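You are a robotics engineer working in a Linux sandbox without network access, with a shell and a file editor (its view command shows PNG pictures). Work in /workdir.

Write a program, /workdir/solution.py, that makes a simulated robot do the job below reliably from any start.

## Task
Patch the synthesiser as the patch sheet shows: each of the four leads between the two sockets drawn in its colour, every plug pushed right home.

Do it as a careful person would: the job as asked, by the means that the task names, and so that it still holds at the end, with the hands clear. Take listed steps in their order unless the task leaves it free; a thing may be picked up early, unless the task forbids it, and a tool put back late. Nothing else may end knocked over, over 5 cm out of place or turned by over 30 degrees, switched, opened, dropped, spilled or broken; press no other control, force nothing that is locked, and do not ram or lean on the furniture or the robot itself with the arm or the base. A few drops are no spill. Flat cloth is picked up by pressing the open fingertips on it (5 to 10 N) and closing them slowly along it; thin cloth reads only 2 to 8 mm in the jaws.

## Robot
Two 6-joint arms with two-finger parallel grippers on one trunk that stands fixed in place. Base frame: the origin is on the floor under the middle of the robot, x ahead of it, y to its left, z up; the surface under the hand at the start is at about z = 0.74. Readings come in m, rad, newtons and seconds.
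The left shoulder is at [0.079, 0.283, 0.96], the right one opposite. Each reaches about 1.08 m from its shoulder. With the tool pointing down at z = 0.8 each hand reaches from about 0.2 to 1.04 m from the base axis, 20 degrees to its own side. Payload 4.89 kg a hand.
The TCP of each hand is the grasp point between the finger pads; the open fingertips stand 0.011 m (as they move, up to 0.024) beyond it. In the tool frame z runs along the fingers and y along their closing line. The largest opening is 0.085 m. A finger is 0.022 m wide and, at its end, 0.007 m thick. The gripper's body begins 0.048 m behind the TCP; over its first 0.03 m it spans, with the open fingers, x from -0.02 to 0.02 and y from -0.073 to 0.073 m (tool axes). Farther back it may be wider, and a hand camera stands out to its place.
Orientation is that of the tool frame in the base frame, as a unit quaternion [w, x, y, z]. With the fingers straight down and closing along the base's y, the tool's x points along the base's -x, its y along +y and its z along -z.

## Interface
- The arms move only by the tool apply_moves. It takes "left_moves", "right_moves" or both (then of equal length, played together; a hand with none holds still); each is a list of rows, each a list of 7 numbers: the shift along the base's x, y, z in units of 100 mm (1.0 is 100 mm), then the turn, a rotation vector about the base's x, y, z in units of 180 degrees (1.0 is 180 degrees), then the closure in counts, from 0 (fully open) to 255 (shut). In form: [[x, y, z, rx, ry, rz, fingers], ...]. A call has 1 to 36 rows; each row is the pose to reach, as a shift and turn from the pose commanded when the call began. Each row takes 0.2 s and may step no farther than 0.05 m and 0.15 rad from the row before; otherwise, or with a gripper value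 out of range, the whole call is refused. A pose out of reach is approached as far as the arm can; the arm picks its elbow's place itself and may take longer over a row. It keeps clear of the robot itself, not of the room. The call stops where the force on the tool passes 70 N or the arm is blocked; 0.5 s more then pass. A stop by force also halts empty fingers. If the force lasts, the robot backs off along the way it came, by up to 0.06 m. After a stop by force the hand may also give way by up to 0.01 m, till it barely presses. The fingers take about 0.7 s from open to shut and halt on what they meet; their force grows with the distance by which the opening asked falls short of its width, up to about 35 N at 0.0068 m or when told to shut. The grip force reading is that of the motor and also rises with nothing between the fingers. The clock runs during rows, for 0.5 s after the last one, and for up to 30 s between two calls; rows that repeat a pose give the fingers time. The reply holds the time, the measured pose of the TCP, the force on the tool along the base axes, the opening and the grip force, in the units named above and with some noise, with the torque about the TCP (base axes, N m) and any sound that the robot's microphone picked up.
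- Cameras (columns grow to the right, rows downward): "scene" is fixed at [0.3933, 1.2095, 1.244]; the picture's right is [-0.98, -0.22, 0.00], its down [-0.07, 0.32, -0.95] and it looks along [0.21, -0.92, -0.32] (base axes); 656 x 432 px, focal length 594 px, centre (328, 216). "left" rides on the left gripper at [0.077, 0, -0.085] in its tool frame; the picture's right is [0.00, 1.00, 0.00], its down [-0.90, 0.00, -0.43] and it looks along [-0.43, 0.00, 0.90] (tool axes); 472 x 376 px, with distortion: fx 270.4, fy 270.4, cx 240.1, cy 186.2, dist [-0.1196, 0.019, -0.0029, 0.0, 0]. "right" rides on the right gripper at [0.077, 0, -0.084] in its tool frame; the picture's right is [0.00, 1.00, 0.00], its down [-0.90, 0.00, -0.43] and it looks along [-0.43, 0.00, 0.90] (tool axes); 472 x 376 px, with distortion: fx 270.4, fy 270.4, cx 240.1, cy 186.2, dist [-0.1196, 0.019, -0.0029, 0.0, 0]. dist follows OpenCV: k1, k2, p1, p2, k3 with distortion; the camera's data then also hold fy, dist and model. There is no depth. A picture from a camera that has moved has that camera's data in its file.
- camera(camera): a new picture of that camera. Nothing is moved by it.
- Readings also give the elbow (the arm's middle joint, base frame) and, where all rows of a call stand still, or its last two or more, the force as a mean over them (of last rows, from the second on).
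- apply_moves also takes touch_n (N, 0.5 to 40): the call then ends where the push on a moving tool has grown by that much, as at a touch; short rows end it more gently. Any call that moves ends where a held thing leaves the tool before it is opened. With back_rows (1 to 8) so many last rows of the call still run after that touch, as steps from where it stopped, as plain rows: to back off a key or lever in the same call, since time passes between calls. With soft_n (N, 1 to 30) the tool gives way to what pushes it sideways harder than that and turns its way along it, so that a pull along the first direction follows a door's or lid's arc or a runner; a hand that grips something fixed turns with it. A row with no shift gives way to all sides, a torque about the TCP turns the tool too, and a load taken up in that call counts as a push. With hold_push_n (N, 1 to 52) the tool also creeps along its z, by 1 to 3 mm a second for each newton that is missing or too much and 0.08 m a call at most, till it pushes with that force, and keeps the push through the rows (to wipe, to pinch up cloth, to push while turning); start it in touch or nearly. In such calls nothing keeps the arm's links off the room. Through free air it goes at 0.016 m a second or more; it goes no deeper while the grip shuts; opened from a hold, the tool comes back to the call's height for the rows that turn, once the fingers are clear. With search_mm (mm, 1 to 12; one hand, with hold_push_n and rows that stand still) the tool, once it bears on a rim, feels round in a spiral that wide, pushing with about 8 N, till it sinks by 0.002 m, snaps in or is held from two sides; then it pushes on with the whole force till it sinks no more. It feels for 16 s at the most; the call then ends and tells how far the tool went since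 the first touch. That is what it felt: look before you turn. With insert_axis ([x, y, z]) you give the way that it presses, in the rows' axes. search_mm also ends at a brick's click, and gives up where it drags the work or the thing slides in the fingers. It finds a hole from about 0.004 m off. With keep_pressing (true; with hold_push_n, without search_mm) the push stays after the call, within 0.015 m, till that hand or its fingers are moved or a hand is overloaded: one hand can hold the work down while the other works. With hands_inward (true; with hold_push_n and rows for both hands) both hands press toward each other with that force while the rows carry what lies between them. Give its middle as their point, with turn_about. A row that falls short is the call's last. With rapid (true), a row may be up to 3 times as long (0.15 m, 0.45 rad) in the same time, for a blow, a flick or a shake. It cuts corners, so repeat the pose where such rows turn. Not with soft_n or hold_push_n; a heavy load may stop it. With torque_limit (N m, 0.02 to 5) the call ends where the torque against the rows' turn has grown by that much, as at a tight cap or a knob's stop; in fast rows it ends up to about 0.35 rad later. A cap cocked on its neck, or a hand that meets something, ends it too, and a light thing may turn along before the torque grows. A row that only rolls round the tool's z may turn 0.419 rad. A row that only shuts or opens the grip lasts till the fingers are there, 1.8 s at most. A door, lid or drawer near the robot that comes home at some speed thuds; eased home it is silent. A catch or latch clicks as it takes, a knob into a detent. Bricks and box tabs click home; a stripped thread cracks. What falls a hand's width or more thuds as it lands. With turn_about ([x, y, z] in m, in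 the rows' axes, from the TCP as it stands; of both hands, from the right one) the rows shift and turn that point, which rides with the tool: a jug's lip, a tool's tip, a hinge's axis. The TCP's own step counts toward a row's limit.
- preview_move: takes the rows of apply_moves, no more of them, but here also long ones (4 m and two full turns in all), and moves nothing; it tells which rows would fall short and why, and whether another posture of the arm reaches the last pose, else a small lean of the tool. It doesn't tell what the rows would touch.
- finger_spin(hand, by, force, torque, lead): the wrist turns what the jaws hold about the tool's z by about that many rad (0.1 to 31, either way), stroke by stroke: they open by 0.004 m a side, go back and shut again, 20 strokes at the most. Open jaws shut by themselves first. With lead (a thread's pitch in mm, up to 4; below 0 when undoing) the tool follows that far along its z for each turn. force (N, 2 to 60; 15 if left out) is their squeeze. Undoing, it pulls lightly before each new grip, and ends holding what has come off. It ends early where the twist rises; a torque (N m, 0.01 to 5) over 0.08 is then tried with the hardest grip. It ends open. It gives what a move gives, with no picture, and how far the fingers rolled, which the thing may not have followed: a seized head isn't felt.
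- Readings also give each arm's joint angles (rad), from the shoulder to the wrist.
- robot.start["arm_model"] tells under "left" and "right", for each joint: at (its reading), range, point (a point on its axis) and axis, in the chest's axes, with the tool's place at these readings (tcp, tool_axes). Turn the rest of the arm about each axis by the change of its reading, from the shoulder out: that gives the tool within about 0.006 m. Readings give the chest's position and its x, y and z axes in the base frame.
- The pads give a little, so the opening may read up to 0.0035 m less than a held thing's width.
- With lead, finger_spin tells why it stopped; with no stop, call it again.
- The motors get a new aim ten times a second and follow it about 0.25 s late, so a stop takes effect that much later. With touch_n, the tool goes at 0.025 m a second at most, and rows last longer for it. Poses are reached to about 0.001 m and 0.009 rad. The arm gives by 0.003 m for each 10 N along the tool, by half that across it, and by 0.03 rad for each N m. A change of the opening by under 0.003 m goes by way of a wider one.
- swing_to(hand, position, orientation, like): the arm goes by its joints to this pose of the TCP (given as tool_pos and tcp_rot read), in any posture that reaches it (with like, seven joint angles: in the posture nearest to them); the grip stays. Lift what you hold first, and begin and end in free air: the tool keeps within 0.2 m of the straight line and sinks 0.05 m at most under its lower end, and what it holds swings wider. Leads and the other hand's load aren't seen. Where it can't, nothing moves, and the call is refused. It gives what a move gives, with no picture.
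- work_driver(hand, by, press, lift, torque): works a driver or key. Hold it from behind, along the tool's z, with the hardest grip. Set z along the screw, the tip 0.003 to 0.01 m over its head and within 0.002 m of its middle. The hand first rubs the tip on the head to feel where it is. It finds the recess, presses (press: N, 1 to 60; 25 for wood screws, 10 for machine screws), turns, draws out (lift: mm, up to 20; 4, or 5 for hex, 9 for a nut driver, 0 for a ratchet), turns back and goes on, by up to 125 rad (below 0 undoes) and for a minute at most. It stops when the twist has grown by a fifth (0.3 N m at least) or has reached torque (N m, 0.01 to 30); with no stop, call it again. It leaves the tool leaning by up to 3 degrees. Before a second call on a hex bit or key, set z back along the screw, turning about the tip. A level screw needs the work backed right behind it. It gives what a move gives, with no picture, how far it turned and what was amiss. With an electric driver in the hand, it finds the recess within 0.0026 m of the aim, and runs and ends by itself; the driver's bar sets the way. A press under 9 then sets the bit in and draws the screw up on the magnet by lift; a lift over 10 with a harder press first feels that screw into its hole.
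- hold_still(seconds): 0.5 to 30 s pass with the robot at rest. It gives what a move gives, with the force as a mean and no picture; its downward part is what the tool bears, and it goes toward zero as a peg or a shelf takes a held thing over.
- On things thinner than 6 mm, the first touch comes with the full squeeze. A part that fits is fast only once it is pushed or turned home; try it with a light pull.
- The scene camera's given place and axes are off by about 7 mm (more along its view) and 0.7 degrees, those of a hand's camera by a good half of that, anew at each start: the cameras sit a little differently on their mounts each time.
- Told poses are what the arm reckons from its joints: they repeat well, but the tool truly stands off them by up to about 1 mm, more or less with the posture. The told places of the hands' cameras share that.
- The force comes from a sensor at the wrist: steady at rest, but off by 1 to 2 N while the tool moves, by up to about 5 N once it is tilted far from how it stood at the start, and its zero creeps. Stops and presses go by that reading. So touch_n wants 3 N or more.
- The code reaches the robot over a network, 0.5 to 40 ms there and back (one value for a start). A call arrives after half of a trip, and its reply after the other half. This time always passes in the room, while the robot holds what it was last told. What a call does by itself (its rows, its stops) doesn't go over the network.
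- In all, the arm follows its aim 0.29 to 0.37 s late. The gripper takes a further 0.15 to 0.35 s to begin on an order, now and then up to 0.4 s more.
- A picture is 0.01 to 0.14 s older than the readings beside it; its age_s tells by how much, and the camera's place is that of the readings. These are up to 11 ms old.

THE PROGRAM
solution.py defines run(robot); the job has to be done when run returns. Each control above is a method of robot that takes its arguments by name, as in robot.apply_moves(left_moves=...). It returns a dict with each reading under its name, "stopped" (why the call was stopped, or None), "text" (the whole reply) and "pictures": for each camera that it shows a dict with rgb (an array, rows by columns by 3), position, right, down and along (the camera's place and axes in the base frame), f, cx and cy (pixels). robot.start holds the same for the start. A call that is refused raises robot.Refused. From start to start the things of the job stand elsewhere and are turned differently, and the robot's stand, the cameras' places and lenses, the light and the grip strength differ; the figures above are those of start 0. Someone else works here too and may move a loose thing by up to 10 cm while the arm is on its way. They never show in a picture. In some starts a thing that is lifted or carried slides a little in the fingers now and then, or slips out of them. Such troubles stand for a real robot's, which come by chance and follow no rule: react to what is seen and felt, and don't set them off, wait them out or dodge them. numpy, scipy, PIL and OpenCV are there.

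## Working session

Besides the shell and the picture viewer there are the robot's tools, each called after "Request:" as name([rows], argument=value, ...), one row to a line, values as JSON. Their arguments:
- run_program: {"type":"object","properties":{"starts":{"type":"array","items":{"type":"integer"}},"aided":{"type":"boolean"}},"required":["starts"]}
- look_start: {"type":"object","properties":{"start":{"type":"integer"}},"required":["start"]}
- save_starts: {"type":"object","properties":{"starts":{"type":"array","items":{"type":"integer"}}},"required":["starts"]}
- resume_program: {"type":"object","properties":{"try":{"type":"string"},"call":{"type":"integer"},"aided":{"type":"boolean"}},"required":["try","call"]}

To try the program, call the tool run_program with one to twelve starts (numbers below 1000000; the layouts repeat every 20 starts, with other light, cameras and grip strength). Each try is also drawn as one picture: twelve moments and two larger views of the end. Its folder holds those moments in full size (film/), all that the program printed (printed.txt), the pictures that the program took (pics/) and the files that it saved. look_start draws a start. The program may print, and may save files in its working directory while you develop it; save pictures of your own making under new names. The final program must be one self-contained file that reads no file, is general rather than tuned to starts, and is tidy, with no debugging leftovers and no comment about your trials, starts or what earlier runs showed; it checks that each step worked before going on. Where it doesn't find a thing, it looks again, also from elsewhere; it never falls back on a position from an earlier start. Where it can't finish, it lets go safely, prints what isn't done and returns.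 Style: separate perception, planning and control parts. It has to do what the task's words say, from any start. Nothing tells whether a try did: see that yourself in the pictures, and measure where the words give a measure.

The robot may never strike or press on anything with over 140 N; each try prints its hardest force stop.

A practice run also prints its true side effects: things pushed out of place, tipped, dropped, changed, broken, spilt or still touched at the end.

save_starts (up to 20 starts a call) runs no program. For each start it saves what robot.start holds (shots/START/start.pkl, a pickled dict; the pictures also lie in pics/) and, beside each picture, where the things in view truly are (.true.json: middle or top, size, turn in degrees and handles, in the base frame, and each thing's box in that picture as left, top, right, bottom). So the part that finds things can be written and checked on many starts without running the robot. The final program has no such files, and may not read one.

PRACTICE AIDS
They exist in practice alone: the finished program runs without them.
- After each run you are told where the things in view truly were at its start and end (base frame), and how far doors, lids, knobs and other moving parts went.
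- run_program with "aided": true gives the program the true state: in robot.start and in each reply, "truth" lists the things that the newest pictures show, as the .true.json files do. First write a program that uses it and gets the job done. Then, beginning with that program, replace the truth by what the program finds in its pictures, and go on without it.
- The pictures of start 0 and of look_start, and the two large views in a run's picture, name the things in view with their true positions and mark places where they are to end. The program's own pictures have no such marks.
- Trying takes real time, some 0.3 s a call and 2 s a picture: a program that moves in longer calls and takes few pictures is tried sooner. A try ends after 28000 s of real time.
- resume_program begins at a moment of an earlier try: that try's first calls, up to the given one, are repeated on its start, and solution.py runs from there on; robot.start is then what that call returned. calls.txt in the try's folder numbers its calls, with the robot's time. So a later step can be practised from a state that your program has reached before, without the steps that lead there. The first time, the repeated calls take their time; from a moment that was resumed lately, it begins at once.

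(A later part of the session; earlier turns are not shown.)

View /workdir/tmp/a.png

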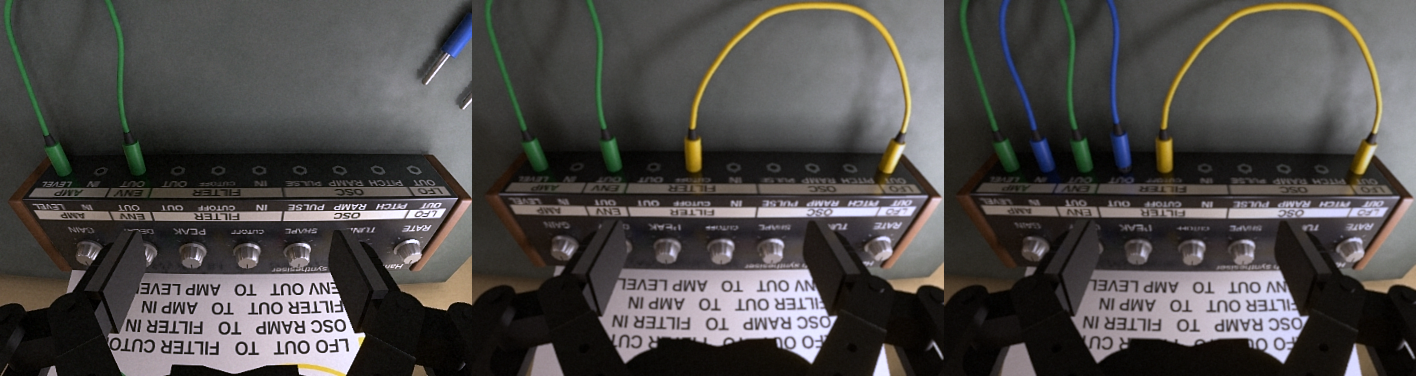

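```bash
cd /workdir && wc -l src/*.py && cat src/a_head.py src/f_control.py
```

```text
  145 src/a_head.py
  193 src/b_see.py
  164 src/c_leads.py
  181 src/d_scene.py
  242 src/e_plan.py
  383 src/f_control.py
 1308 total
"""Patch the synthesiser as its patch sheet shows.

Perception finds the row of sockets, reads the sheet and maps the leads with the hand cameras.
Planning picks the next lead to patch, or to carry to a better place first.
Control grips, carries and inserts the plugs, and checks each step by sight and by force.
Lengths are in metres, angles in degrees and forces in newtons; places are in the base frame.
"""
import functools
import heapq
import itertools
from collections import Counter
from dataclasses import dataclass, field, replace

import cv2
import numpy as np
from scipy import ndimage, sparse
from scipy.optimize import least_squares
from scipy.sparse.csgraph import dijkstra
from scipy.spatial.distance import cdist
from scipy.spatial.transform import Rotation

TABLE_Z = 0.74
UP = np.array([0.0, 0.0, 1.0])

SOCKETS = 10
SOCKET_PITCH = 0.038
SOCKET_Z = TABLE_Z + 0.034
NUT_RADIUS = 0.0066
HOLE_RADIUS = 0.0034
SYNTH_HALF_WIDTH = 0.21

# A plug along its axis, from the middle of its coloured barrel: black boot, barrel, metal shaft.
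BARREL_RADIUS = 0.007
BARREL_HALF = 0.016
BOOT_END = -0.026
SHAFT_END = 0.046
SHAFT_RADIUS = 0.0032
LYING_Z = TABLE_Z + BARREL_RADIUS
CABLE_LENGTH = 0.28

HUES = {"red": 358.0, "yellow": 50.0, "green": 130.0, "blue": 225.0}
COLOURFULNESS = {"red": 0.6, "yellow": 0.62, "green": 0.46, "blue": 0.58}


def direction(heading, tilt=0.0):
    """Unit vector with this heading about z, raised by tilt."""
    heading, tilt = np.radians([heading, tilt])
    return np.array([np.cos(heading) * np.cos(tilt), np.sin(heading) * np.cos(tilt), np.sin(tilt)])


def heading_of(vector):
    return float(np.degrees(np.arctan2(vector[1], vector[0])))


def wrap(angle):
    return (angle + 180.0) % 360.0 - 180.0


def at_height(point, z):
    return np.array([point[0], point[1], z])


@dataclass(frozen=True)
class Panel:
    """The synthesiser's front: the middle of its row of sockets, and the heading into them."""
    x: float
    y: float
    heading: float

    @property
    def inward(self):
        return direction(self.heading)

    @property
    def leftward(self):
        return direction(self.heading + 90.0)

    def point(self, out, left, z):
        """The place(s) so far out from the panel and to the left of its middle, at height z."""
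        out, left, z = (np.asarray(value, float)[..., None] for value in (out, left, z))
        return [self.x, self.y, 0.0] - out * self.inward + left * self.leftward + z * UP

    def local(self, points):
        """How far out from the panel and to the left of its middle the points lie."""
        offset = np.asarray(points)[..., :2] - [self.x, self.y]
        return np.stack([-offset @ self.inward[:2], offset @ self.leftward[:2]], axis=-1)

    def socket(self, index):
        return self.point(0.0, socket_left(index), SOCKET_Z)

    def clearance(self, points):
        """How far the points lie outside the synthesiser's footprint."""
        out, left = np.moveaxis(self.local(points), -1, 0)
        return np.maximum(out, np.abs(left) - SYNTH_HALF_WIDTH)

    def plug(self, colour, out, left, z=LYING_Z):
        """A plug that points at the panel from there."""
        return Plug(colour, self.point(out, left, z), self.heading)

    def gap(self, plug):
        """What is left between the plug's barrel and the panel."""
        return float(self.local(plug.point(BARREL_HALF))[0])


def socket_left(index):
    """Sockets are counted from the left, as the robot sees them."""
    return ((SOCKETS - 1) / 2 - np.asarray(index)) * SOCKET_PITCH


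def nearest_socket(left):
    return int(np.clip(round((SOCKETS - 1) / 2 - left / SOCKET_PITCH), 0, SOCKETS - 1))


@dataclass(frozen=True, eq=False)
class Plug:
    """A plug, by the middle of its barrel and the way that its shaft points."""
    colour: str
    centre: np.ndarray
    heading: float
    tilt: float = 0.0

    def point(self, ahead, left=0.0):
        ahead, left = (np.asarray(value, float)[..., None] for value in (ahead, left))
        return (self.centre + ahead * direction(self.heading, self.tilt)
                + left * direction(self.heading + 90.0))

    def axis(self):
        """Points from the tip to the end of the boot."""
        return self.point(np.linspace(SHAFT_END, BOOT_END, 25))


@dataclass(frozen=True, eq=False)
class Lead:
    """A lead: its loose plugs (of two, the left one first) and its seated plugs by socket.

    shape holds points all along it. under tells, for each place where another lead lies on it,
    that lead's colour and how far along from the first plug it is, from 0 to 1."""
    shape: np.ndarray
    loose: tuple = ()
    seated: dict = field(default_factory=dict)
    under: tuple = ()
    crossed: bool = False


# ------------------------------------------------------------------------------------------------
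# Control
# ------------------------------------------------------------------------------------------------

CAMERA_PLACE = np.array([0.077, 0.0, -0.085])
CAMERA_SLANT = 25.5
FINGERTIP = np.array([0.011, 0.0, 0.011])
FULL_OPENING = 0.085
GRIP_DEPTH = 0.0185
GRIP_BEHIND = 0.002
CARRY_Z = SOCKET_Z + 0.02
STAND_OFF = SHAFT_END + 0.012
SEATING_PUSH = 14.0
MOST_PUSH = 22.0
MOST_STEPS = 36


class Setback(Exception):
    """A step didn't work out; the table has to be looked at anew."""


def tool_rotation(yaw, pitch=0.0, roll=0.0):
    """Fingers down, camera behind them looking along yaw; pitch swings the fingers forward."""
    return Rotation.from_euler("ZYZ", [yaw, 180.0 - pitch, -roll], degrees=True)


class Hand:
    """One arm with its gripper and camera."""

    def __init__(self, robot, side):
        self.robot, self.side = robot, side
        self.readings = robot.start
        self.opening = FULL_OPENING
        self.mount = np.zeros(6)

    @property
    def position(self):
        return np.array(self.readings[f"{self.side}_tool_pos"])

    @property
    def rotation(self):
        return Rotation.from_quat(np.roll(self.readings[f"{self.side}_tcp_rot"], -1))

    @property
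    def force(self):
        return np.array(self.readings[f"{self.side}_contact_force"])

    @property
    def width(self):
        return self.readings[f"{self.side}_width"]

    def yaw(self, rotation, position):
        """The tool's yaw, counted the way that the wrist can turn at this place."""
        bearing = heading_of(position - ARM_BASES[self.side]) + (12 if self.side == "left" else -12)
        return bearing + wrap(heading_of(rotation.apply([0, 1, 0])) - 90.0 - bearing)

    def shift(self, by, yaw=0.0, lean=np.zeros(3), stride=0.04, settle=0, **options):
        """Shift and turn the tool from its last aim. Tells whether it went all the way."""
        turn = abs(np.radians(yaw)) + np.linalg.norm(lean)
        count = max(1, int(np.ceil(max(np.linalg.norm(by) / stride, turn / 0.13))))
        shares = np.minimum(np.arange(count + settle + 1) / count, 1.0)[:, None]
        turns = Rotation.from_rotvec(shares * np.radians(yaw) * UP) * Rotation.from_rotvec(shares * lean)
        closure = int(round(255 * (1 - self.opening / FULL_OPENING)))
        per_call = 36 if turn < 3.0 else 22
        for begin in range(0, count + settle, per_call):
            rows = [[*(10 * (shares[row] - shares[begin]) * by).tolist(),
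                     *((turns[row] * turns[begin].inv()).as_rotvec() / np.pi).tolist(), closure]
                    for row in range(begin + 1, min(begin + per_call, count + settle) + 1)]
            self.readings = self.robot.apply_moves(**{f"{self.side}_moves": rows}, **options)
            if self.readings["stopped"] or "out of reach" in self.readings["text"]:
                return False
        return True

    def move(self, position, rotation, **options):
        """Take the tool straight to a pose. Tells whether it went all the way."""
        yaw = self.yaw(rotation, position) - self.yaw(self.rotation, self.position)
        lean = Rotation.from_euler("z", -yaw, degrees=True) * rotation * self.rotation.inv()
        return self.shift(position - self.position, yaw, lean.as_rotvec(), **options)

    def open_to(self, opening):
        self.opening = opening
        self.shift(np.zeros(3))

    def picture(self):
        data = self.robot.camera(camera=self.side)["pictures"][self.side]
        return Picture(data, self.mount, self.position + self.rotation.apply(FINGERTIP))

    def look_from(self, position, rotation):
        if not self.move(position, rotation, settle=2):
            self.shift(np.zeros(3), settle=1)
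        return self.picture()


def view_of(target, distance, yaw, pitch, roll=0.0, above_middle=3.0):
    """The tool's pose that shows the target so many degrees above the middle of the picture."""
    rotation = tool_rotation(yaw, pitch, roll)
    slant = np.radians(CAMERA_SLANT - above_middle)
    sight = distance * np.array([-np.sin(slant), 0.0, np.cos(slant)])
    return target - rotation.apply(CAMERA_PLACE + sight), rotation


class Worker:
    """Does the looking and the steps, with one hand at a time while the other waits aside."""

    def __init__(self, robot):
        self.hands = {side: Hand(robot, side) for side in ARM_BASES}
        self.hand = None
        self.panel = Panel(0.76, 0.0, 0.0)
        self.held = None
        self.held_offset = None

    def park(self, hand):
        hand.opening = FULL_OPENING
        if hand.position[2] < TABLE_Z + 0.15:
            hand.shift(0.12 * UP)
        aside = 0.58 if hand.side == "left" else -0.58
        hand.move(np.array([0.5, aside + self.panel.y / 2, TABLE_Z + 0.31]), tool_rotation(0.0))

    def take_hand(self, *places, side=None):
        """Go on with a hand that reaches the places, by choice the one that is at work."""
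        def strain(hand):
            beyond = max(overreach(hand.side, place) for place in places)
            return max(beyond, -0.02) + 0.001 * (hand is not self.hand)

        chosen = self.hands[side] if side else min(self.hands.values(), key=strain)
        for hand in self.hands.values():
            if hand is not chosen and self.hand in (hand, None):
                self.park(hand)
        self.hand = chosen

    def look_from(self, position, rotation):
        self.take_hand(position + 0.242 * (rotation.apply([0, 0, -1]) - UP))
        self.hand.opening = FULL_OPENING
        return self.hand.look_from(position, rotation)

    def sweep(self):
        """Places at which to look for the panel: where it is believed to be, then round that."""
        for out, left in itertools.product((0.0, 0.1, -0.1), (0.0, 0.14, -0.14)):
            yield Panel(*self.panel.point(out, left, 0.0)[:2], self.panel.heading)

    def calibrate(self, side):
        """Find the sockets, and from several views of them how this hand's camera truly sits."""
        self.take_hand(side=side)
        for guess in self.sweep():
            middle = guess.point(0.0, 0.0, SOCKET_Z)
            first = self.hand.look_from(*view_of(middle, 0.34, guess.heading, 35.0))
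            panel = find_panel(first, guess)
            if panel is None:
                continue
            middle = panel.point(0.0, 0.04 if side == "left" else -0.04, SOCKET_Z)
            pictures = [self.hand.look_from(*view_of(middle, 0.2, panel.heading + yaw, pitch, roll, 0.0))
                        for yaw, pitch, roll in ((30, 30, 20), (-30, 30, -20), (0, 8, 0))]
            fitted = calibrate([first, *pictures], panel)
            if fitted:
                self.hand.mount, self.panel = fitted
                return
        raise Setback("the synthesiser's sockets were not found")

    def read_patch(self):
        for left, distance, pitch in ((0.0, 0.36, 55), (-0.06, 0.4, 48), (0.06, 0.4, 48), (0.0, 0.46, 40)):
            target = self.panel.point(-0.22, left, TABLE_Z + 0.24)
            patch = read_sheet(self.look_from(*view_of(target, distance, self.panel.heading, pitch)),
                               self.panel)
            if patch:
                return patch
        raise Setback("the patch sheet could not be read")

    def look_at_panel(self):
        """Find the panel again; gives the plugs that stick in it."""
        views = [(self.panel, 0.25, 15.0), (self.panel, 0.25, 30.0)]
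        for guess, distance, pitch in views + [(guess, 0.29, 22.0) for guess in self.sweep()]:
            middle = guess.point(0.0, 0.0, SOCKET_Z)
            found = find_panel_and_seated(self.look_from(*view_of(middle, distance, guess.heading, pitch)),
                                          guess)
            if found:
                self.panel, seated = found
                return seated
        raise Setback("the synthesiser's sockets were not found")

    def survey(self):
        """Look over the panel and the table, also from the sides if a plug is missing."""
        seated = self.look_at_panel()
        pictures = []
        for left in (0.0, 0.27, -0.27):
            pictures = [self.look_from(self.panel.point(out, left, TABLE_Z + 0.295),
                                       tool_rotation(self.panel.heading, pitch))
                        for out, pitch in ((0.08, 0.0), (0.29, -8.0))] + pictures
            scene = find_leads(pictures, self.panel, seated)
            if len(scene.leads) == len(HUES):
                break
        return scene

    @property
    def held_plug(self):
        """Where the held plug should now be."""
        rotation = self.hand.rotation
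        return replace(self.held, centre=self.hand.position + rotation.apply(self.held_offset),
                       heading=heading_of(rotation.apply([-1, 0, 0])))

    def check_hold(self):
        if self.hand.width < 2 * BARREL_RADIUS - 0.004:
            raise Setback(f"the {self.held.colour} plug is not in the fingers")

    def grip(self, plug, destination):
        """Grip the barrel from above, with a hand that also reaches the destination."""
        over = plug.point(0.05) + 0.125 * UP
        self.take_hand(over, destination)
        hand = self.hand
        hand.opening = 0.04
        from_above = hand.look_from(over, tool_rotation(plug.heading))
        found, chart = find_plug_near(from_above, plug)
        if found:
            close = found.point(-GRIP_BEHIND) + (GRIP_DEPTH + 0.03) * UP
            from_behind = hand.look_from(close, tool_rotation(found.heading))
            found = fit_plug(found, [from_above, from_behind], level=False)
        if not found:
            raise Setback(f"the {plug.colour} plug is not where it was seen")
        left, right = np.clip(np.array(room_beside(chart, found)) - 0.009, 0.009, 0.014)
        hand.open_to(left + right)
        level = plug.centre[2] + max(0.0, found.centre[2] - plug.centre[2] - 0.002)
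        place = at_height(found.point(-GRIP_BEHIND, (left - right) / 2), level + GRIP_DEPTH)
        rotation = tool_rotation(found.heading)
        hand.move(place + 0.016 * UP, rotation, stride=0.005, touch_n=5)
        if not hand.move(place, rotation, stride=0.002, touch_n=4):
            hand.shift(0.0003 * max(hand.force[2], 0.0) * UP)
        if hand.position[2] > place[2] + 0.006:
            raise Setback(f"the fingers could not get down beside the {plug.colour} plug")
        self.held = found
        self.held_offset = hand.rotation.inv().apply(at_height(found.centre, level) - hand.position) * [1, 0, 1]
        hand.open_to(0.0)
        self.check_hold()
        return chart

    def pick_up(self, plug, destination):
        """Grip a loose plug and lift it, first drawing its shaft out from under any cable."""
        chart = self.grip(plug, destination)
        if other_lead_at_shaft(chart, self.held):
            self.bring(self.held_plug.point(-0.036) + 0.002 * UP)
        self.bring(at_height(self.held_plug.centre, CARRY_Z))

    def bring(self, centre, heading=None, stride=0.005, settle=0):
        """Take the held barrel to a place, unless it meets something or is lost on the way."""
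        rotation = tool_rotation(self.held_plug.heading if heading is None else heading)
        self.hand.move(centre - rotation.apply(self.held_offset), rotation, stride=stride,
                       settle=settle, touch_n=7)
        self.check_hold()
        if self.hand.readings["stopped"]:
            raise Setback(f"the {self.held.colour} lead caught on something")

    def set_down(self, goal):
        """Lay the held plug on the table, first drawing it clear of the panel."""
        out, left = self.panel.local(self.held_plug.centre)
        if out < STAND_OFF and abs(left) < SYNTH_HALF_WIDTH:
            self.hand.shift((out - STAND_OFF) * self.panel.inward, stride=0.002, touch_n=MOST_PUSH)
        if np.linalg.norm((goal.centre - self.held_plug.centre)[:2]) > 0.01:
            self.bring(at_height(goal.centre, CARRY_Z), goal.heading)
        self.hand.shift((LYING_Z + 0.001 - self.held_plug.centre[2]) * UP, stride=0.003, touch_n=4)
        self.release()

    def release(self):
        """Open the fingers a little and lift them clear."""
        self.held = None
        self.hand.open_to(max(self.hand.opening, self.hand.width + 0.008))
        if self.hand.position[2] < TABLE_Z + 0.12:
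            self.hand.shift((TABLE_Z + 0.13 - self.hand.position[2]) * UP, stride=0.02)

    def line_up(self, socket):
        """Hold the plug before the socket and set it in line by sight."""
        front = self.panel.socket(socket) - STAND_OFF * self.panel.inward
        self.bring(at_height(front, CARRY_Z), self.panel.heading)
        self.bring(front, self.panel.heading, settle=2)
        picture = self.hand.picture()
        view = view_held(picture, self.held_plug)
        if (view is None or view.hooked or abs(view.ahead) > 0.005 or abs(view.stretch) > 0.006
                or self.hand.width > 2 * BARREL_RADIUS + 0.0015):
            raise Setback(f"the {self.held.colour} plug sits badly in the fingers")
        nuts = self.panel.local(find_nuts(picture, self.panel, half_height=0.014))[:, 1]
        left = min(nuts, key=lambda nut: abs(nut - socket_left(socket)), default=np.inf)
        if abs(left - socket_left(socket)) > 0.005:
            raise Setback(f"socket {socket + 1} is not where it was seen")
        self.held_offset = self.held_offset + [0.0, view.left, 0.0]
        self.bring(self.panel.point(SHAFT_END + 0.006, left, SOCKET_Z), self.panel.heading, settle=1)

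    def advance_to(self, gap, **options):
        return self.hand.shift((self.panel.gap(self.held_plug) - gap) * self.panel.inward, **options)

    def enter(self, socket):
        """Slide the tip into the socket; if it bears on the rim, feel round for the hole."""
        if self.advance_to(0.017, stride=0.0015, settle=2, touch_n=8):
            return
        self.hand.shift(np.zeros(3), settle=3, hold_push_n=12, search_mm=6,
                        insert_axis=self.panel.inward.tolist())
        self.check_hold()
        if self.panel.gap(self.held_plug) > 0.02:
            raise Setback(f"the {self.held.colour} plug did not go into socket {socket + 1}")

    def push(self):
        return -self.hand.force @ self.panel.inward

    def push_home(self):
        """Push in small steps till the plug has snapped in and bears on its stop, then let go."""
        self.advance_to(min(0.002, self.panel.gap(self.held_plug)), stride=0.0015, settle=2, touch_n=16)
        snapped = "snap" in self.hand.readings["text"]
        for _ in range(14):
            if self.push() > (SEATING_PUSH if snapped else MOST_PUSH):
                break
            self.hand.shift(0.001 * self.panel.inward, settle=2)
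            snapped |= "snap" in self.hand.readings["text"]
        self.hand.shift(-0.00015 * self.push() * self.panel.inward)
        self.release()

    def carry(self, step, planner):
        """Lift the lead till it hangs free, and lay it out again at a clear spot."""
        self.pick_up(step.plug, laying_path(step.spot, step.end)[0] + GRIP_DEPTH * UP)
        top = at_height(self.held_plug.centre, HANG_Z)
        while overreach(self.hand.side, top) > 0 or self.panel.local(top)[0] < 0.1:
            top -= 0.01 * direction(heading_of(top - ARM_BASES[self.hand.side]))
        self.bring(top - GRIP_DEPTH * UP, self.panel.heading, settle=3)
        spot = planner.landing(step, other_leads(planner.scene, self.hand.picture(), step.plug.colour))
        for place, settle in zip(laying_path(spot, step.end), (8, 2, 0, 0, 0)):
            self.bring(place, self.panel.heading, settle=settle)
        self.set_down(spot.loose[step.end])

    def do(self, step, planner):
        """Do one step. If it fails, lay down what is held, so that the step can be planned anew."""
        try:
            if isinstance(step, Carry):
                self.carry(step, planner)
            elif isinstance(step, Shift):
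                self.grip(step.plug, step.goal.centre)
                self.set_down(step.goal)
            elif isinstance(step, PushHome):
                self.grip(step.plug, step.plug.centre)
                self.push_home()
            else:
                self.pick_up(step.plug, self.panel.socket(step.socket))
                self.line_up(step.socket)
                self.enter(step.socket)
                self.push_home()
        except Setback as setback:
            print(f"Trying again: {setback}.")
            self.let_go(planner.resting_place(step.plug, step.socket) if isinstance(step, Connect)
                        else step.plug)

    def let_go(self, place):
        try:
            if self.held:
                self.check_hold()
                self.set_down(place)
                return
        except Setback:
            pass
        self.release()


def patch_synthesiser(worker):
    """Do the job; gives what is left undone."""
    worker.calibrate("left")
    worker.calibrate("right")
    patch = worker.read_patch()
    tried = Counter()
    scene = worker.survey()
    for _ in range(MOST_STEPS):
        planner = Planner(scene, patch, tried)
        step = planner.next_step()
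        if step is None:
            break
        tried[planner.kind_of(step)] += 1
        worker.do(step, planner)
        scene = worker.survey()
    return unfinished(scene, patch)


def run(robot):
    worker = Worker(robot)
    try:
        undone = patch_synthesiser(worker)
    except (Setback, robot.Refused) as trouble:
        undone = [str(trouble)]
        if worker.held:
            worker.let_go(worker.held)
    worker.park(worker.hand)
    print("Not done: " + "; ".join(undone) if undone else "All four leads are patched and pushed home.")
```

```bash
cd /workdir && cat src/d_scene.py
```

```text
def find_panel_and_seated(picture, guess):
    """The panel, and the plugs that stick in it by socket; None if the row isn't found."""
    chart = Map([picture], guess.point(0.02, 0.0, SOCKET_Z), (0.17, 0.34), 0.0015)
    plugs = [fit_plug(plug, [picture]) for colour in HUES for plug in find_plugs(chart, colour)[:3]]
    plugs = [plug for plug in plugs if plug and abs(wrap(plug.heading - guess.heading)) < 45]
    panel = find_panel(picture, guess, plugs)
    if panel is None:
        return None
    seated = {}
    for plug in plugs:
        left = panel.local(plug.centre)[1]
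        socket = nearest_socket(left)
        if (-0.004 < panel.gap(plug) < 0.03 and abs(left - socket_left(socket)) < 0.005
                and abs(wrap(plug.heading - panel.heading)) < 15):
            seated.setdefault(socket, replace(plug, heading=panel.heading))
    return panel, seated


def trace_cable(chart, colour, start, end):
    """The likeliest way of the cable between two places; it may pass under other leads."""
    others = sum(mask for name, mask in chart.masks.items() if name != colour)
    cost = 1.0 / (0.03 + chart.blur(chart.masks[colour], 0.004) + 0.1 * np.minimum(others, 1))
    number = np.arange(cost.size).reshape(cost.shape)
    links = [(number[:-1], number[1:]), (number[:, :-1], number[:, 1:]),
             (number[:-1, :-1], number[1:, 1:]), (number[:-1, 1:], number[1:, :-1])]
    weights = [(cost.flat[a] + cost.flat[b]).ravel() * length
               for (a, b), length in zip(links, (1.0, 1.0, 1.41, 1.41))]
    ends = [np.concatenate([link[side].ravel() for link in links]) for side in (0, 1)]
    graph = sparse.csr_matrix((np.concatenate(weights), ends), shape=(cost.size, cost.size))
    cells = np.round(chart.cells([start, end])).astype(int)
    first, last = np.ravel_multi_index(cells.T, cost.shape, mode="clip")
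    _, onward = dijkstra(graph, directed=False, indices=last, return_predecessors=True)
    way = [first]
    while way[-1] != last:
        way.append(onward[way[-1]])
    return chart.grid.reshape(-1, 3)[way]


def cover_of(chart, colour, allowed):
    """A thin scatter of points over all that shows the colour."""
    points = chart.grid[(chart.blur(chart.masks[colour], 0.004) > 0.3) & allowed]
    return points[np.unique(np.round(points / 0.008), axis=0, return_index=True)[1]]


def describe_lead(chart, colour, loose, seated, allowed):
    """Follow the lead from plug to plug to see how it lies."""
    first, second = (*loose, *seated.values())
    cable = trace_cable(chart, colour, first.point(BOOT_END - 0.004), second.point(BOOT_END - 0.004))
    line = np.vstack([first.axis, cable[::2], second.axis])
    crossed = np.linalg.norm(np.diff(cable, axis=0), axis=1).sum() < 0.6 * CABLE_LENGTH
    area = np.sum(line[:, 0] * np.roll(line[:, 1], -1) - line[:, 1] * np.roll(line[:, 0], -1))
    if len(loose) == 2 and (area < 0) != crossed:
        loose, line = loose[::-1], line[::-1]
    own = chart.read(chart.masks[colour], line)
    under = []
    for other in set(HUES) - {colour}:
        hidden = ((chart.read(chart.masks[other], line) > own + 0.15)
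                  & (chart.read(chart.blur(chart.masks[other], 0.03), line) > 0.07))
        under += [(other, index / len(line)) for index in np.flatnonzero(hidden[1:] & ~hidden[:-1])]
    cover = cover_of(chart, colour, allowed)
    away = cdist(cover[:, :2], line[:, :2]).min(axis=1)
    shape = np.vstack([line[::2], cover[(away > 0.012) & (away < CABLE_LENGTH / 2)]])
    return Lead(shape, tuple(loose), seated, tuple(sorted(under)), crossed)


def find_table(chart, panel):
    """The part of the map that is table, with or without leads on it."""
    smooth = chart.blur(chart.rgb, 0.005)
    brightness = smooth.max(axis=2)
    plain = (chart.seen & (colourfulness(smooth) < 0.22) & (panel.clearance(chart.grid) > 0)
             & (brightness > 0.3 * np.median(brightness[chart.seen])))
    parts, _ = ndimage.label(plain)
    sizes = np.bincount(parts[plain], minlength=1)
    near_table = ndimage.distance_transform_edt(parts != sizes.argmax()) * chart.step < 0.02
    walled = ndimage.binary_fill_holes(near_table | (panel.clearance(chart.grid) <= 0))
    return (ndimage.distance_transform_edt(walled) * chart.step > 0.02) & chart.seen


@dataclass(frozen=True, eq=False)
class Scene:
    """All that is known of the table. leads lacks those of which not both plugs were found."""
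    panel: Panel
    leads: dict
    chart: Map
    table: np.ndarray

    def room(self):
        free = np.pad(self.table & (self.panel.clearance(self.chart.grid) > 0), 1)
        return ndimage.distance_transform_edt(free)[1:-1, 1:-1] * self.chart.step

    def has_room_for(self, points):
        return self.chart.read(self.room, points).min() > 0.03


def map_table(pictures, panel):
    return Map(pictures, panel.point(0.19, 0.0, LYING_Z), (0.33, 0.54), 0.0015)


def find_leads(pictures, panel, seated):
    """The scene that these pictures of the table show."""
    chart = map_table(pictures, panel)
    table = find_table(chart, panel)
    allowed = table & (panel.clearance(chart.grid) > 0.004)
    leads = {}
    for colour in HUES:
        own = {socket: plug for socket, plug in seated.items() if plug.colour == colour}
        shadows = [pictures[0].to_level(plug.centre, LYING_Z) for plug in own.values()]
        loose = [plug for plug in find_plugs(chart, colour, allowed)
                 if all(np.linalg.norm(plug.centre - shadow) > 0.02 for shadow in shadows)]
        if len(own) <= 2 <= len(own) + len(loose):
            leads[colour] = describe_lead(chart, colour, loose[:2 - len(own)], own, allowed)
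    return Scene(panel, leads, chart, table)


def other_leads(scene, picture, colour):
    """Points all over the leads of the other colours, brought up to date by a new picture."""
    chart = map_table([picture], scene.panel)
    allowed = scene.table & (scene.panel.clearance(chart.grid) > 0.004)
    known = [lead.shape[~picture.shows(lead.shape)] for name, lead in scene.leads.items() if name != colour]
    return np.vstack(known + [cover_of(chart, name, allowed) for name in HUES if name != colour])


def find_plug_near(picture, expected):
    """The plug from close by, and the map round it; the plug is None if it has gone."""
    chart = Map([picture], expected.centre, (0.08, 0.08), 0.001)
    near = np.linalg.norm(chart.grid - expected.centre, axis=2) < 0.025
    plugs = [plug for plug in find_plugs(chart, expected.colour, near)
             if np.linalg.norm(plug.centre - expected.centre) < 0.012]
    return (fit_plug(plugs[0], [picture]) if plugs else None), chart


def room_beside(chart, plug):
    """How far the table is clear of leads to the left and to the right of the barrel's axis."""
    busy = sum(chart.masks.values())
    ahead = np.linspace(-0.014, 0.01, 13)[:, None]
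    aside = np.arange(BARREL_RADIUS + 0.003, 0.03, 0.001)
    return [np.append(aside[chart.read(busy, plug.point(ahead, side * aside)).max(axis=0) > 0.5], 0.03)[0]
            for side in (1, -1)]


def other_lead_at_shaft(chart, plug):
    others = sum(mask for colour, mask in chart.masks.items() if colour != plug.colour)
    ahead = np.linspace(BARREL_HALF - 0.004, SHAFT_END, 18)[:, None]
    return chart.read(others, plug.point(ahead, [-0.003, 0.0, 0.003])).max() > 0.5


@dataclass(frozen=True)
class HeldView:
    """How a held plug looks against where it should be."""
    ahead: float
    left: float
    stretch: float
    hooked: bool


def view_held(picture, plug):
    """Compare the plug between the fingers with its expected pose; None if it looks all wrong."""
    step = 0.0005
    ahead = np.arange(-0.045, 0.06, step)
    aside = np.arange(-0.012, 0.0121, step)
    strip = picture.sample(plug.point(ahead[:, None], aside), picture.balanced)
    strip = cv2.GaussianBlur(strip, (0, 0), 1.0)
    mask = colour_mask(strip, plug.colour)
    core = np.abs(aside) < 0.0016
    runs, count = ndimage.label(mask[:, core].max(axis=1) > 0.4)
    spans = [ahead[runs == run][[0, -1]] for run in range(1, count + 1)]
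    barrel = [span for span in spans[1:] if span[0] < BARREL_HALF + 0.01]
    if not barrel or spans[0][0] > BOOT_END:
        return None
    boot_end, front = spans[0][1], barrel[-1][1]
    rim = picture.to_level(plug.point(BARREL_HALF) + BARREL_RADIUS * UP, plug.centre[2])
    front_shift = front - (rim - plug.centre) @ direction(plug.heading)
    collar = mask[np.abs(ahead - barrel[0][0] - 0.001) < 0.002].mean(axis=0)
    left = np.average(aside, weights=np.minimum(collar, 0.6))
    shaft = strip[(ahead > front + 0.001) & (ahead < front + 0.024)][:, np.abs(aside - left) < 0.002]
    hooked = any(colour_mask(shaft, other).mean(axis=1).max() > 0.6
                 for other in HUES if other != plug.colour)
    return HeldView(front_shift, left, front_shift - (boot_end - BOOT_END), hooked)
```

```bash
cd /workdir && cat src/b_see.py src/c_leads.py
```

```text
# ------------------------------------------------------------------------------------------------
# Perception
# ------------------------------------------------------------------------------------------------

class Picture:
    """A hand camera's picture. mount is that camera's shift and turn from its told place."""

    def __init__(self, data, mount, fingertip=None):
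        self.rgb = np.asarray(data["rgb"], np.float32)
        self.balanced = white_balanced(self.rgb)
        self.focal = np.array([data["f"], data.get("fy", data["f"])])
        self.middle = np.array([data["cx"], data["cy"]])
        self.distortion = np.array(data.get("dist", np.zeros(5)), float)
        self.told_position = np.array(data["position"], float)
        self.told_axes = np.array([data["right"], data["down"], data["along"]], float)
        self.set_mount(mount)
        self.clear_rows = len(self.rgb) if fingertip is None else self.project(fingertip)[1]

    def set_mount(self, mount):
        self.position = self.told_position + mount[:3] @ self.told_axes
        self.axes = Rotation.from_rotvec(mount[3:]).as_matrix() @ self.told_axes

    def project(self, points):
        """Pixels of the points; those far outside the view land outside the picture."""
        seen = (np.asarray(points) - self.position) @ self.axes.T
        x, y = np.moveaxis(np.clip(seen[..., :2] / np.maximum(seen[..., 2:], 1e-6), -2, 2), -1, 0)
        k1, k2, p1, p2, k3 = self.distortion
        r = x * x + y * y
        gain = 1 + r * (k1 + r * (k2 + r * k3))
        bent = np.stack([x * gain + 2 * p1 * x * y + p2 * (r + 2 * x * x),
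                         y * gain + 2 * p2 * x * y + p1 * (r + 2 * y * y)], axis=-1)
        return bent * self.focal + self.middle

    def shows(self, points):
        """Whether the points fall in the part of the picture that the fingers leave clear."""
        pixels = self.project(points)
        return np.all((pixels > 1) & (pixels < [self.rgb.shape[1] - 2, self.clear_rows - 2]), axis=-1)

    def to_level(self, points, z):
        """Where the lines of sight through the points meet the level z."""
        rays = np.asarray(points) - self.position
        return self.position + rays * (z - self.position[2]) / rays[..., 2:]

    def sample(self, grid, image=None):
        """The picture, or an image of its size, as it shows on a grid of points."""
        pixels = self.project(grid).astype(np.float32)
        return cv2.remap(self.rgb if image is None else image, pixels, None, cv2.INTER_LINEAR)


def match_round(image, profile, radius, least):
    """Sub-pixel (row, column) and score of the spots that look like a round pattern.

    profile gives the pattern's brightness at a distance in pixels from its middle."""
    span = np.arange(-radius, radius + 1)
    pattern = profile(np.hypot(*np.meshgrid(span, span))).astype(np.float32)
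    pattern = cv2.GaussianBlur(pattern, (0, 0), 1.2)
    pattern = (pattern - pattern.mean()) / pattern.std()
    variance = cv2.blur(image ** 2, pattern.shape) - cv2.blur(image, pattern.shape) ** 2
    score = cv2.filter2D(image, -1, pattern / pattern.size) / np.sqrt(np.maximum(variance, 2.0))
    tops = (score == ndimage.maximum_filter(score, radius)) & (score > least)
    spots = []
    for row, column in np.argwhere(tops[1:-1, 1:-1]) + 1:
        lines = np.array([score[row - 1:row + 2, column], score[row, column - 1:column + 2]])
        curve = 2 * lines[:, 1] - lines[:, 0] - lines[:, 2]
        if curve.min() > 0:
            place = (lines[:, 2] - lines[:, 0]) / (2 * curve) + [row, column]
            spots.append([*place, score[row, column]])
    return np.array(sorted(spots, key=lambda spot: -spot[2])[:90]).reshape(-1, 3)


def find_nuts(picture, panel, half_width=0.25, half_height=0.035):
    """Where the nuts of empty sockets show on the plane of the panel."""
    step = 0.0005
    left = np.arange(-half_width, half_width, step)
    z = SOCKET_Z + np.arange(-half_height, half_height, step)
    face = picture.sample(panel.point(0.0, left[None, :], z[:, None])).mean(axis=2)
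    spots = match_round(face, lambda r: (r > HOLE_RADIUS / step) & (r < NUT_RADIUS / step),
                        round(1.25 * NUT_RADIUS / step), 0.72)
    return panel.point(0.0, left[0] + spots[:, 1] * step, z[0] + spots[:, 0] * step)


def find_row(points, worth, least_pitch, most_pitch, slack):
    """The points of most worth that stand evenly spaced on a line, as {place in the row: index}.

    The points have to be sorted along the row. Places may be empty, but not the first."""
    rows = [{}]
    for first, last in itertools.combinations(range(len(points)), 2):
        offsets = points - points[first]
        length = np.linalg.norm(offsets[last])
        for gaps in range(1, SOCKETS):
            if least_pitch < length / gaps < most_pitch:
                places = np.clip(np.round(offsets @ offsets[last] / length ** 2 * gaps), 0, gaps)
                miss = np.linalg.norm(offsets - np.outer(places / gaps, offsets[last]), axis=1)
                rows.append({int(places[i]): i for i in np.flatnonzero(miss < slack)})
    return max(rows, key=lambda row: sum(worth[i] for i in row.values()))


def fit_panel(marks, guess):
    """The panel whose sockets lie on the marks; None unless both ends of the row are among them."""
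    marks = marks[np.argsort(-guess.local(marks)[:, 1]), :2]
    row = find_row(marks, np.ones(len(marks)), 0.88 * SOCKET_PITCH, 1.12 * SOCKET_PITCH, 0.004)
    if len(row) < SOCKETS - 3 or SOCKETS - 1 not in row:
        return None
    leftward, middle = np.polyfit(socket_left(list(row)), marks[list(row.values())], 1)
    return Panel(*middle, heading_of(leftward) - 90.0)


def find_panel(picture, guess, plugs=()):
    """Look for the row of sockets near a guess. plugs may stand for the sockets that they hide."""
    fronts = np.reshape([plug.point(BARREL_HALF) for plug in plugs], (-1, 3))
    for out in (0.0, 0.05, -0.05, 0.1, -0.1):
        plane = Panel(*guess.point(out, 0.0, 0.0)[:2], guess.heading)
        nuts = find_nuts(picture, plane, half_width=0.4, half_height=0.06)
        panel = fit_panel(np.vstack([picture.to_level(nuts, SOCKET_Z), fronts]), plane)
        if panel:
            return panel
    return None


def sight_sockets(picture, panel):
    """The empty sockets that the picture shows about where expected, as {index: pixel}."""
    sighted = {}
    for nut in find_nuts(picture, panel):
        left = panel.local(picture.to_level(nut, SOCKET_Z))[1]
        index = nearest_socket(left)
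        if abs(left - socket_left(index)) < 0.42 * SOCKET_PITCH:
            sighted.setdefault(index, picture.project(nut))
    return sighted


def calibrate(pictures, panel):
    """The camera's mount and the panel that fit the sockets in all pictures; None if none do."""
    mount_spread = np.array([0.004] * 3 + [0.007] * 3)
    pixel_spread = 0.3
    sightings = []

    def errors(values):
        misses = [values[:6] / mount_spread]
        for picture, sighted in sightings:
            picture.set_mount(values[:6])
            expected = picture.project(Panel(*values[6:]).socket(list(sighted)))
            misses.append((expected - list(sighted.values())).ravel() / pixel_spread)
        return np.concatenate(misses)

    values = np.array([0.0] * 6 + [panel.x, panel.y, panel.heading])
    for picture in pictures:
        picture.set_mount(values[:6])
        sighted = sight_sockets(picture, Panel(*values[6:]))
        if len(sighted) < 3:
            return None
        sightings.append((picture, sighted))
        values = least_squares(errors, values, loss="soft_l1", x_scale="jac").x
    if np.percentile(np.abs(errors(values)[6:]), 85) * pixel_spread > 1.0:
        return None
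    return values[:6], Panel(*values[6:])


def hue_and_saturation(rgb):
    hsv = cv2.cvtColor(np.atleast_3d(rgb).astype(np.float32), cv2.COLOR_RGB2HSV)
    return hsv[..., 0], hsv[..., 1]


def read_sheet(picture, panel):
    """The two sockets that the sheet draws in each colour; None if it can't be read.

    The sheet stands behind the synthesiser and draws the sockets as bright dots on a dark strip."""
    step = 0.001
    left = np.arange(0.3, -0.3, -step)
    z = TABLE_Z + np.arange(0.1, 0.38, step)
    sheet = picture.sample(panel.point(-0.22, left[None, :], z[:, None]))
    bright = sheet.max(axis=2)
    for radius in (9, 7, 11):
        spots = match_round(bright, lambda r: r < radius, radius + 4, 0.55)
        spots = spots[np.argsort(spots[:, 1])]
        row = find_row(spots[:, :2], spots[:, 2] ** 2, 2.6 * radius, 5.5 * radius, radius)
        if len(row) < SOCKETS or spots[list(row.values()), 2].min() < 0.64:
            continue
        dots = np.round(spots[list(row.values()), :2]).astype(int)
        around = sheet[max(dots[:, 0].min() - 5 * radius, 0):dots[:, 0].max() + 5 * radius,
                       dots[0, 1]:dots[-1, 1]]
        paper = np.percentile(around.reshape(-1, 3), 85, axis=0)
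        inks = cv2.blur(sheet, (radius, radius))[dots[:, 0], dots[:, 1]] / paper
        hue, saturation = (value[0] for value in hue_and_saturation(inks[None]))
        patch = {colour: [] for colour in HUES}
        for index in np.sort(np.argsort(-saturation)[:2 * len(HUES)]):
            colour = min(HUES, key=lambda name: abs(wrap(hue[index] - HUES[name])))
            if saturation[index] > 0.25:
                patch[colour].append(int(index))
        if all(len(sockets) == 2 for sockets in patch.values()):
            return patch
    return None


def white_balanced(rgb):
    """The picture with the tint of its dull parts, which are mostly table, taken out."""
    _, saturation = hue_and_saturation(rgb)
    dull = rgb[(saturation < 0.36) & (rgb.max(axis=2) > 55) & (rgb.max(axis=2) < 240)]
    if len(dull) == 0:
        return rgb
    tint = np.median(dull / dull.max(axis=1, keepdims=True), axis=0)
    return np.minimum(rgb / tint, 255.0)


def colourfulness(rgb):
    return np.ptp(rgb, axis=-1) / (rgb.max(axis=-1) + 12.0)


def colour_mask(rgb, colour):
    """How much of each pixel shows the colour, from 0 to 1. Glare is allowed to pale it."""
    hue, _ = hue_and_saturation(rgb)
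    reach = 20.0 if colour in ("red", "yellow") else 42.0
    strength = np.clip((reach - np.abs(wrap(hue - HUES[colour]))) / 7.0, 0, 1) * colourfulness(rgb)
    glare = np.clip((rgb[..., :2].min(axis=-1) - 215.0) / 40.0, 0, 1) * (colour == "yellow")
    return np.clip((strength / (COLOURFULNESS[colour] * (1 - 0.7 * glare)) - 0.3) / 0.7, 0, 1)


def without_reflections(rgb, colour):
    """The colour's mask, with the dim mirror images beside the things themselves played down."""
    mask, brightness = colour_mask(rgb, colour), rgb.max(axis=-1)
    brightest = ndimage.maximum_filter(brightness * (mask > 0.5), 17)
    return mask * np.clip(brightness / (0.8 * brightest + 1.0), 0, 1)


class Map:
    """A level plane seen from above, pieced together from pictures; the earlier ones go first."""

    def __init__(self, pictures, middle, half_size, step):
        self.step = step
        self.corner = np.asarray(middle, float) - [*half_size, 0.0]
        shape = np.round(2 * np.asarray(half_size) / step).astype(int)
        self.grid = self.points(np.moveaxis(np.indices(shape), 0, -1))
        self.rgb = np.zeros((*shape, 3), np.float32)
        self.seen = np.zeros(shape, bool)
        for picture in pictures:
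            fresh = picture.shows(self.grid) & ~self.seen
            self.rgb[fresh] = picture.sample(self.grid, picture.balanced)[fresh]
            self.seen |= fresh
        self.masks = {colour: colour_mask(self.rgb, colour) for colour in HUES}

    def points(self, cells):
        return self.corner + np.asarray(cells) @ np.eye(2, 3) * self.step

    def cells(self, points):
        return (np.asarray(points)[..., :2] - self.corner[:2]) / self.step

    def read(self, image, points):
        """The values of an image on this map at the points; 0 beyond its edge."""
        cells = np.moveaxis(self.cells(points), -1, 0)
        return ndimage.map_coordinates(image.astype(np.float32), cells, order=1)

    def blur(self, image, width):
        size = round(width / self.step) | 1
        return cv2.blur(image.astype(np.float32), (size, size))


def find_plugs(chart, colour, allowed=True):
    """The plugs of one colour on the map, the likeliest first."""
    mask = chart.masks[colour]
    thick = (chart.blur(mask, 0.009) > 0.7) & (chart.blur(mask, 0.05) < 0.6) & allowed
    centres = chart.grid[thick]
    headings = np.arange(-180, 180, 5)
    brightness = chart.rgb.max(axis=2)
    darkness = np.clip(1.0 - brightness / (chart.blur(brightness, 0.05) + 1.0), 0, 0.5) * chart.seen
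    near_cable = ndimage.maximum_filter(mask, round(0.004 / chart.step) | 1)
    evidence = [  # weight, image, and where on the plug it is read: so many mm ahead and to the left
        (2.0, mask, range(-12, 13, 4), (-4.5, 0, 4.5)),
        (-0.5, mask, (-12, -6, 0, 6, 12), (-10.5, 10.5)),
        (-0.5, mask, (22, 28, 34, 40), (-3, 3)),
        (-0.5, mask, (-21,), (-4, 0, 4)),
        (0.5, near_cable, (-30, -34, -38), (0,)),
        (0.6, darkness, (-19, -22), (-2, 2))]
    score = np.zeros((len(centres), len(headings)))
    for weight, image, ahead, left in evidence:
        ahead, left = np.array(list(itertools.product(ahead, left))).T / 1000
        probes = np.array([Plug(colour, np.zeros(3), angle).point(ahead, left) for angle in headings])
        score += weight * chart.read(image, centres[:, None, None] + probes).mean(axis=2)
    plugs = []
    while score.size and score.max() > 1.45:
        best, turn = np.unravel_index(score.argmax(), score.shape)
        plugs.append(Plug(colour, centres[best], float(headings[turn])))
        axis = plugs[-1].point(np.linspace(BOOT_END - 0.01, BARREL_HALF, 12))
        score[cdist(centres, axis).min(axis=1) < 1.5 * BARREL_RADIUS] = 0
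    return plugs


def barrel_outline(plug, eye):
    """Points on the barrel's outline as seen from the eye, and a step outward from each."""
    axis = direction(plug.heading, plug.tilt)
    side = np.cross(eye - plug.centre, axis)
    side /= np.linalg.norm(side)
    toward = np.cross(axis, side)
    points, outward = [], []
    for sign in (-1, 1):
        for ahead in np.linspace(-0.8, 0.8, 9) * BARREL_HALF:
            points.append(plug.point(ahead) + sign * BARREL_RADIUS * side)
            outward.append(sign * side)
        end = plug.point(sign * BARREL_HALF)
        face_shows = (eye - end) @ axis * sign > 0
        for angle in np.radians((-48, -42, 42, 48) if face_shows else (-40, -24, -8, 8, 24, 40)):
            rim = np.cos(angle) * (-toward if face_shows else toward) + np.sin(angle) * side
            points.append(end + BARREL_RADIUS * rim)
            outward.append(sign * axis)
    return np.array(points), 0.001 * np.array(outward)


def barrel_edges(picture, mask, plug, reach):
    """Pairs the barrel's outline with the edges of its colour within reach (in pixels).

    Gives the outline's points, the edges' pixels and the outward directions in the picture."""
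    points, outward = barrel_outline(plug, picture.position)
    pixels = picture.project(points)
    normals = picture.project(points + outward) - pixels
    normals /= np.linalg.norm(normals, axis=1, keepdims=True)
    steps = np.arange(-reach, reach + 0.01, 0.25)
    probes = pixels[:, None] + steps[:, None] * normals[:, None]
    profiles = ndimage.map_coordinates(mask, [probes[..., 1], probes[..., 0]], order=1)
    falls = -ndimage.gaussian_filter1d(profiles, 3.0, axis=1, order=1)
    clear = ((falls.max(axis=1) > 0.35 * np.median(falls.max(axis=1)))
             & (falls.max(axis=1) > 0.01) & picture.shows(points))
    edges = pixels + steps[falls.argmax(axis=1), None] * normals
    return points[clear], edges[clear], normals[clear]


def fit_plug(plug, pictures, level=True):
    """The plug, set right by its barrel's outline in the pictures; None if that doesn't fit.

    Unless it is taken to be level at its given height, it takes pictures from two places."""
    masks = [without_reflections(picture.balanced, plug.colour) for picture in pictures]
    spread = np.array([0.02, 0.02, 1e-5 if level else 0.004, 30.0, 0.01 if level else 6.0])

    def moved(change):
        return Plug(plug.colour, plug.centre + change[:3], plug.heading + change[3],
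                    plug.tilt + change[4])

    def frame(of):
        return Rotation.from_euler("ZY", [of.heading, -of.tilt], degrees=True).as_matrix()

    def errors(change, matches):
        trial = moved(change)
        misses = [((picture.project(trial.centre + body @ frame(trial).T) - edges) * normals).sum(1)
                  for picture, body, edges, normals in matches]
        return np.concatenate([change / spread, np.concatenate(misses) / 0.5])

    change = np.zeros(5)
    for slack in (0.005, 0.003, 0.002):
        now, matches = moved(change), []
        for picture, mask in zip(pictures, masks):
            reach = max(2.5, slack * picture.focal[0] / np.linalg.norm(now.centre - picture.position))
            points, edges, normals = barrel_edges(picture, mask, now, reach)
            matches.append((picture, (points - now.centre) @ frame(now), edges, normals))
        fit = least_squares(errors, change, loss="cauchy", x_scale=spread, args=(matches,))
        change = fit.x
    if np.sum(np.abs(fit.fun[5:]) < 3.0) < 14 * len(pictures):
        return None
    return moved(change)
```

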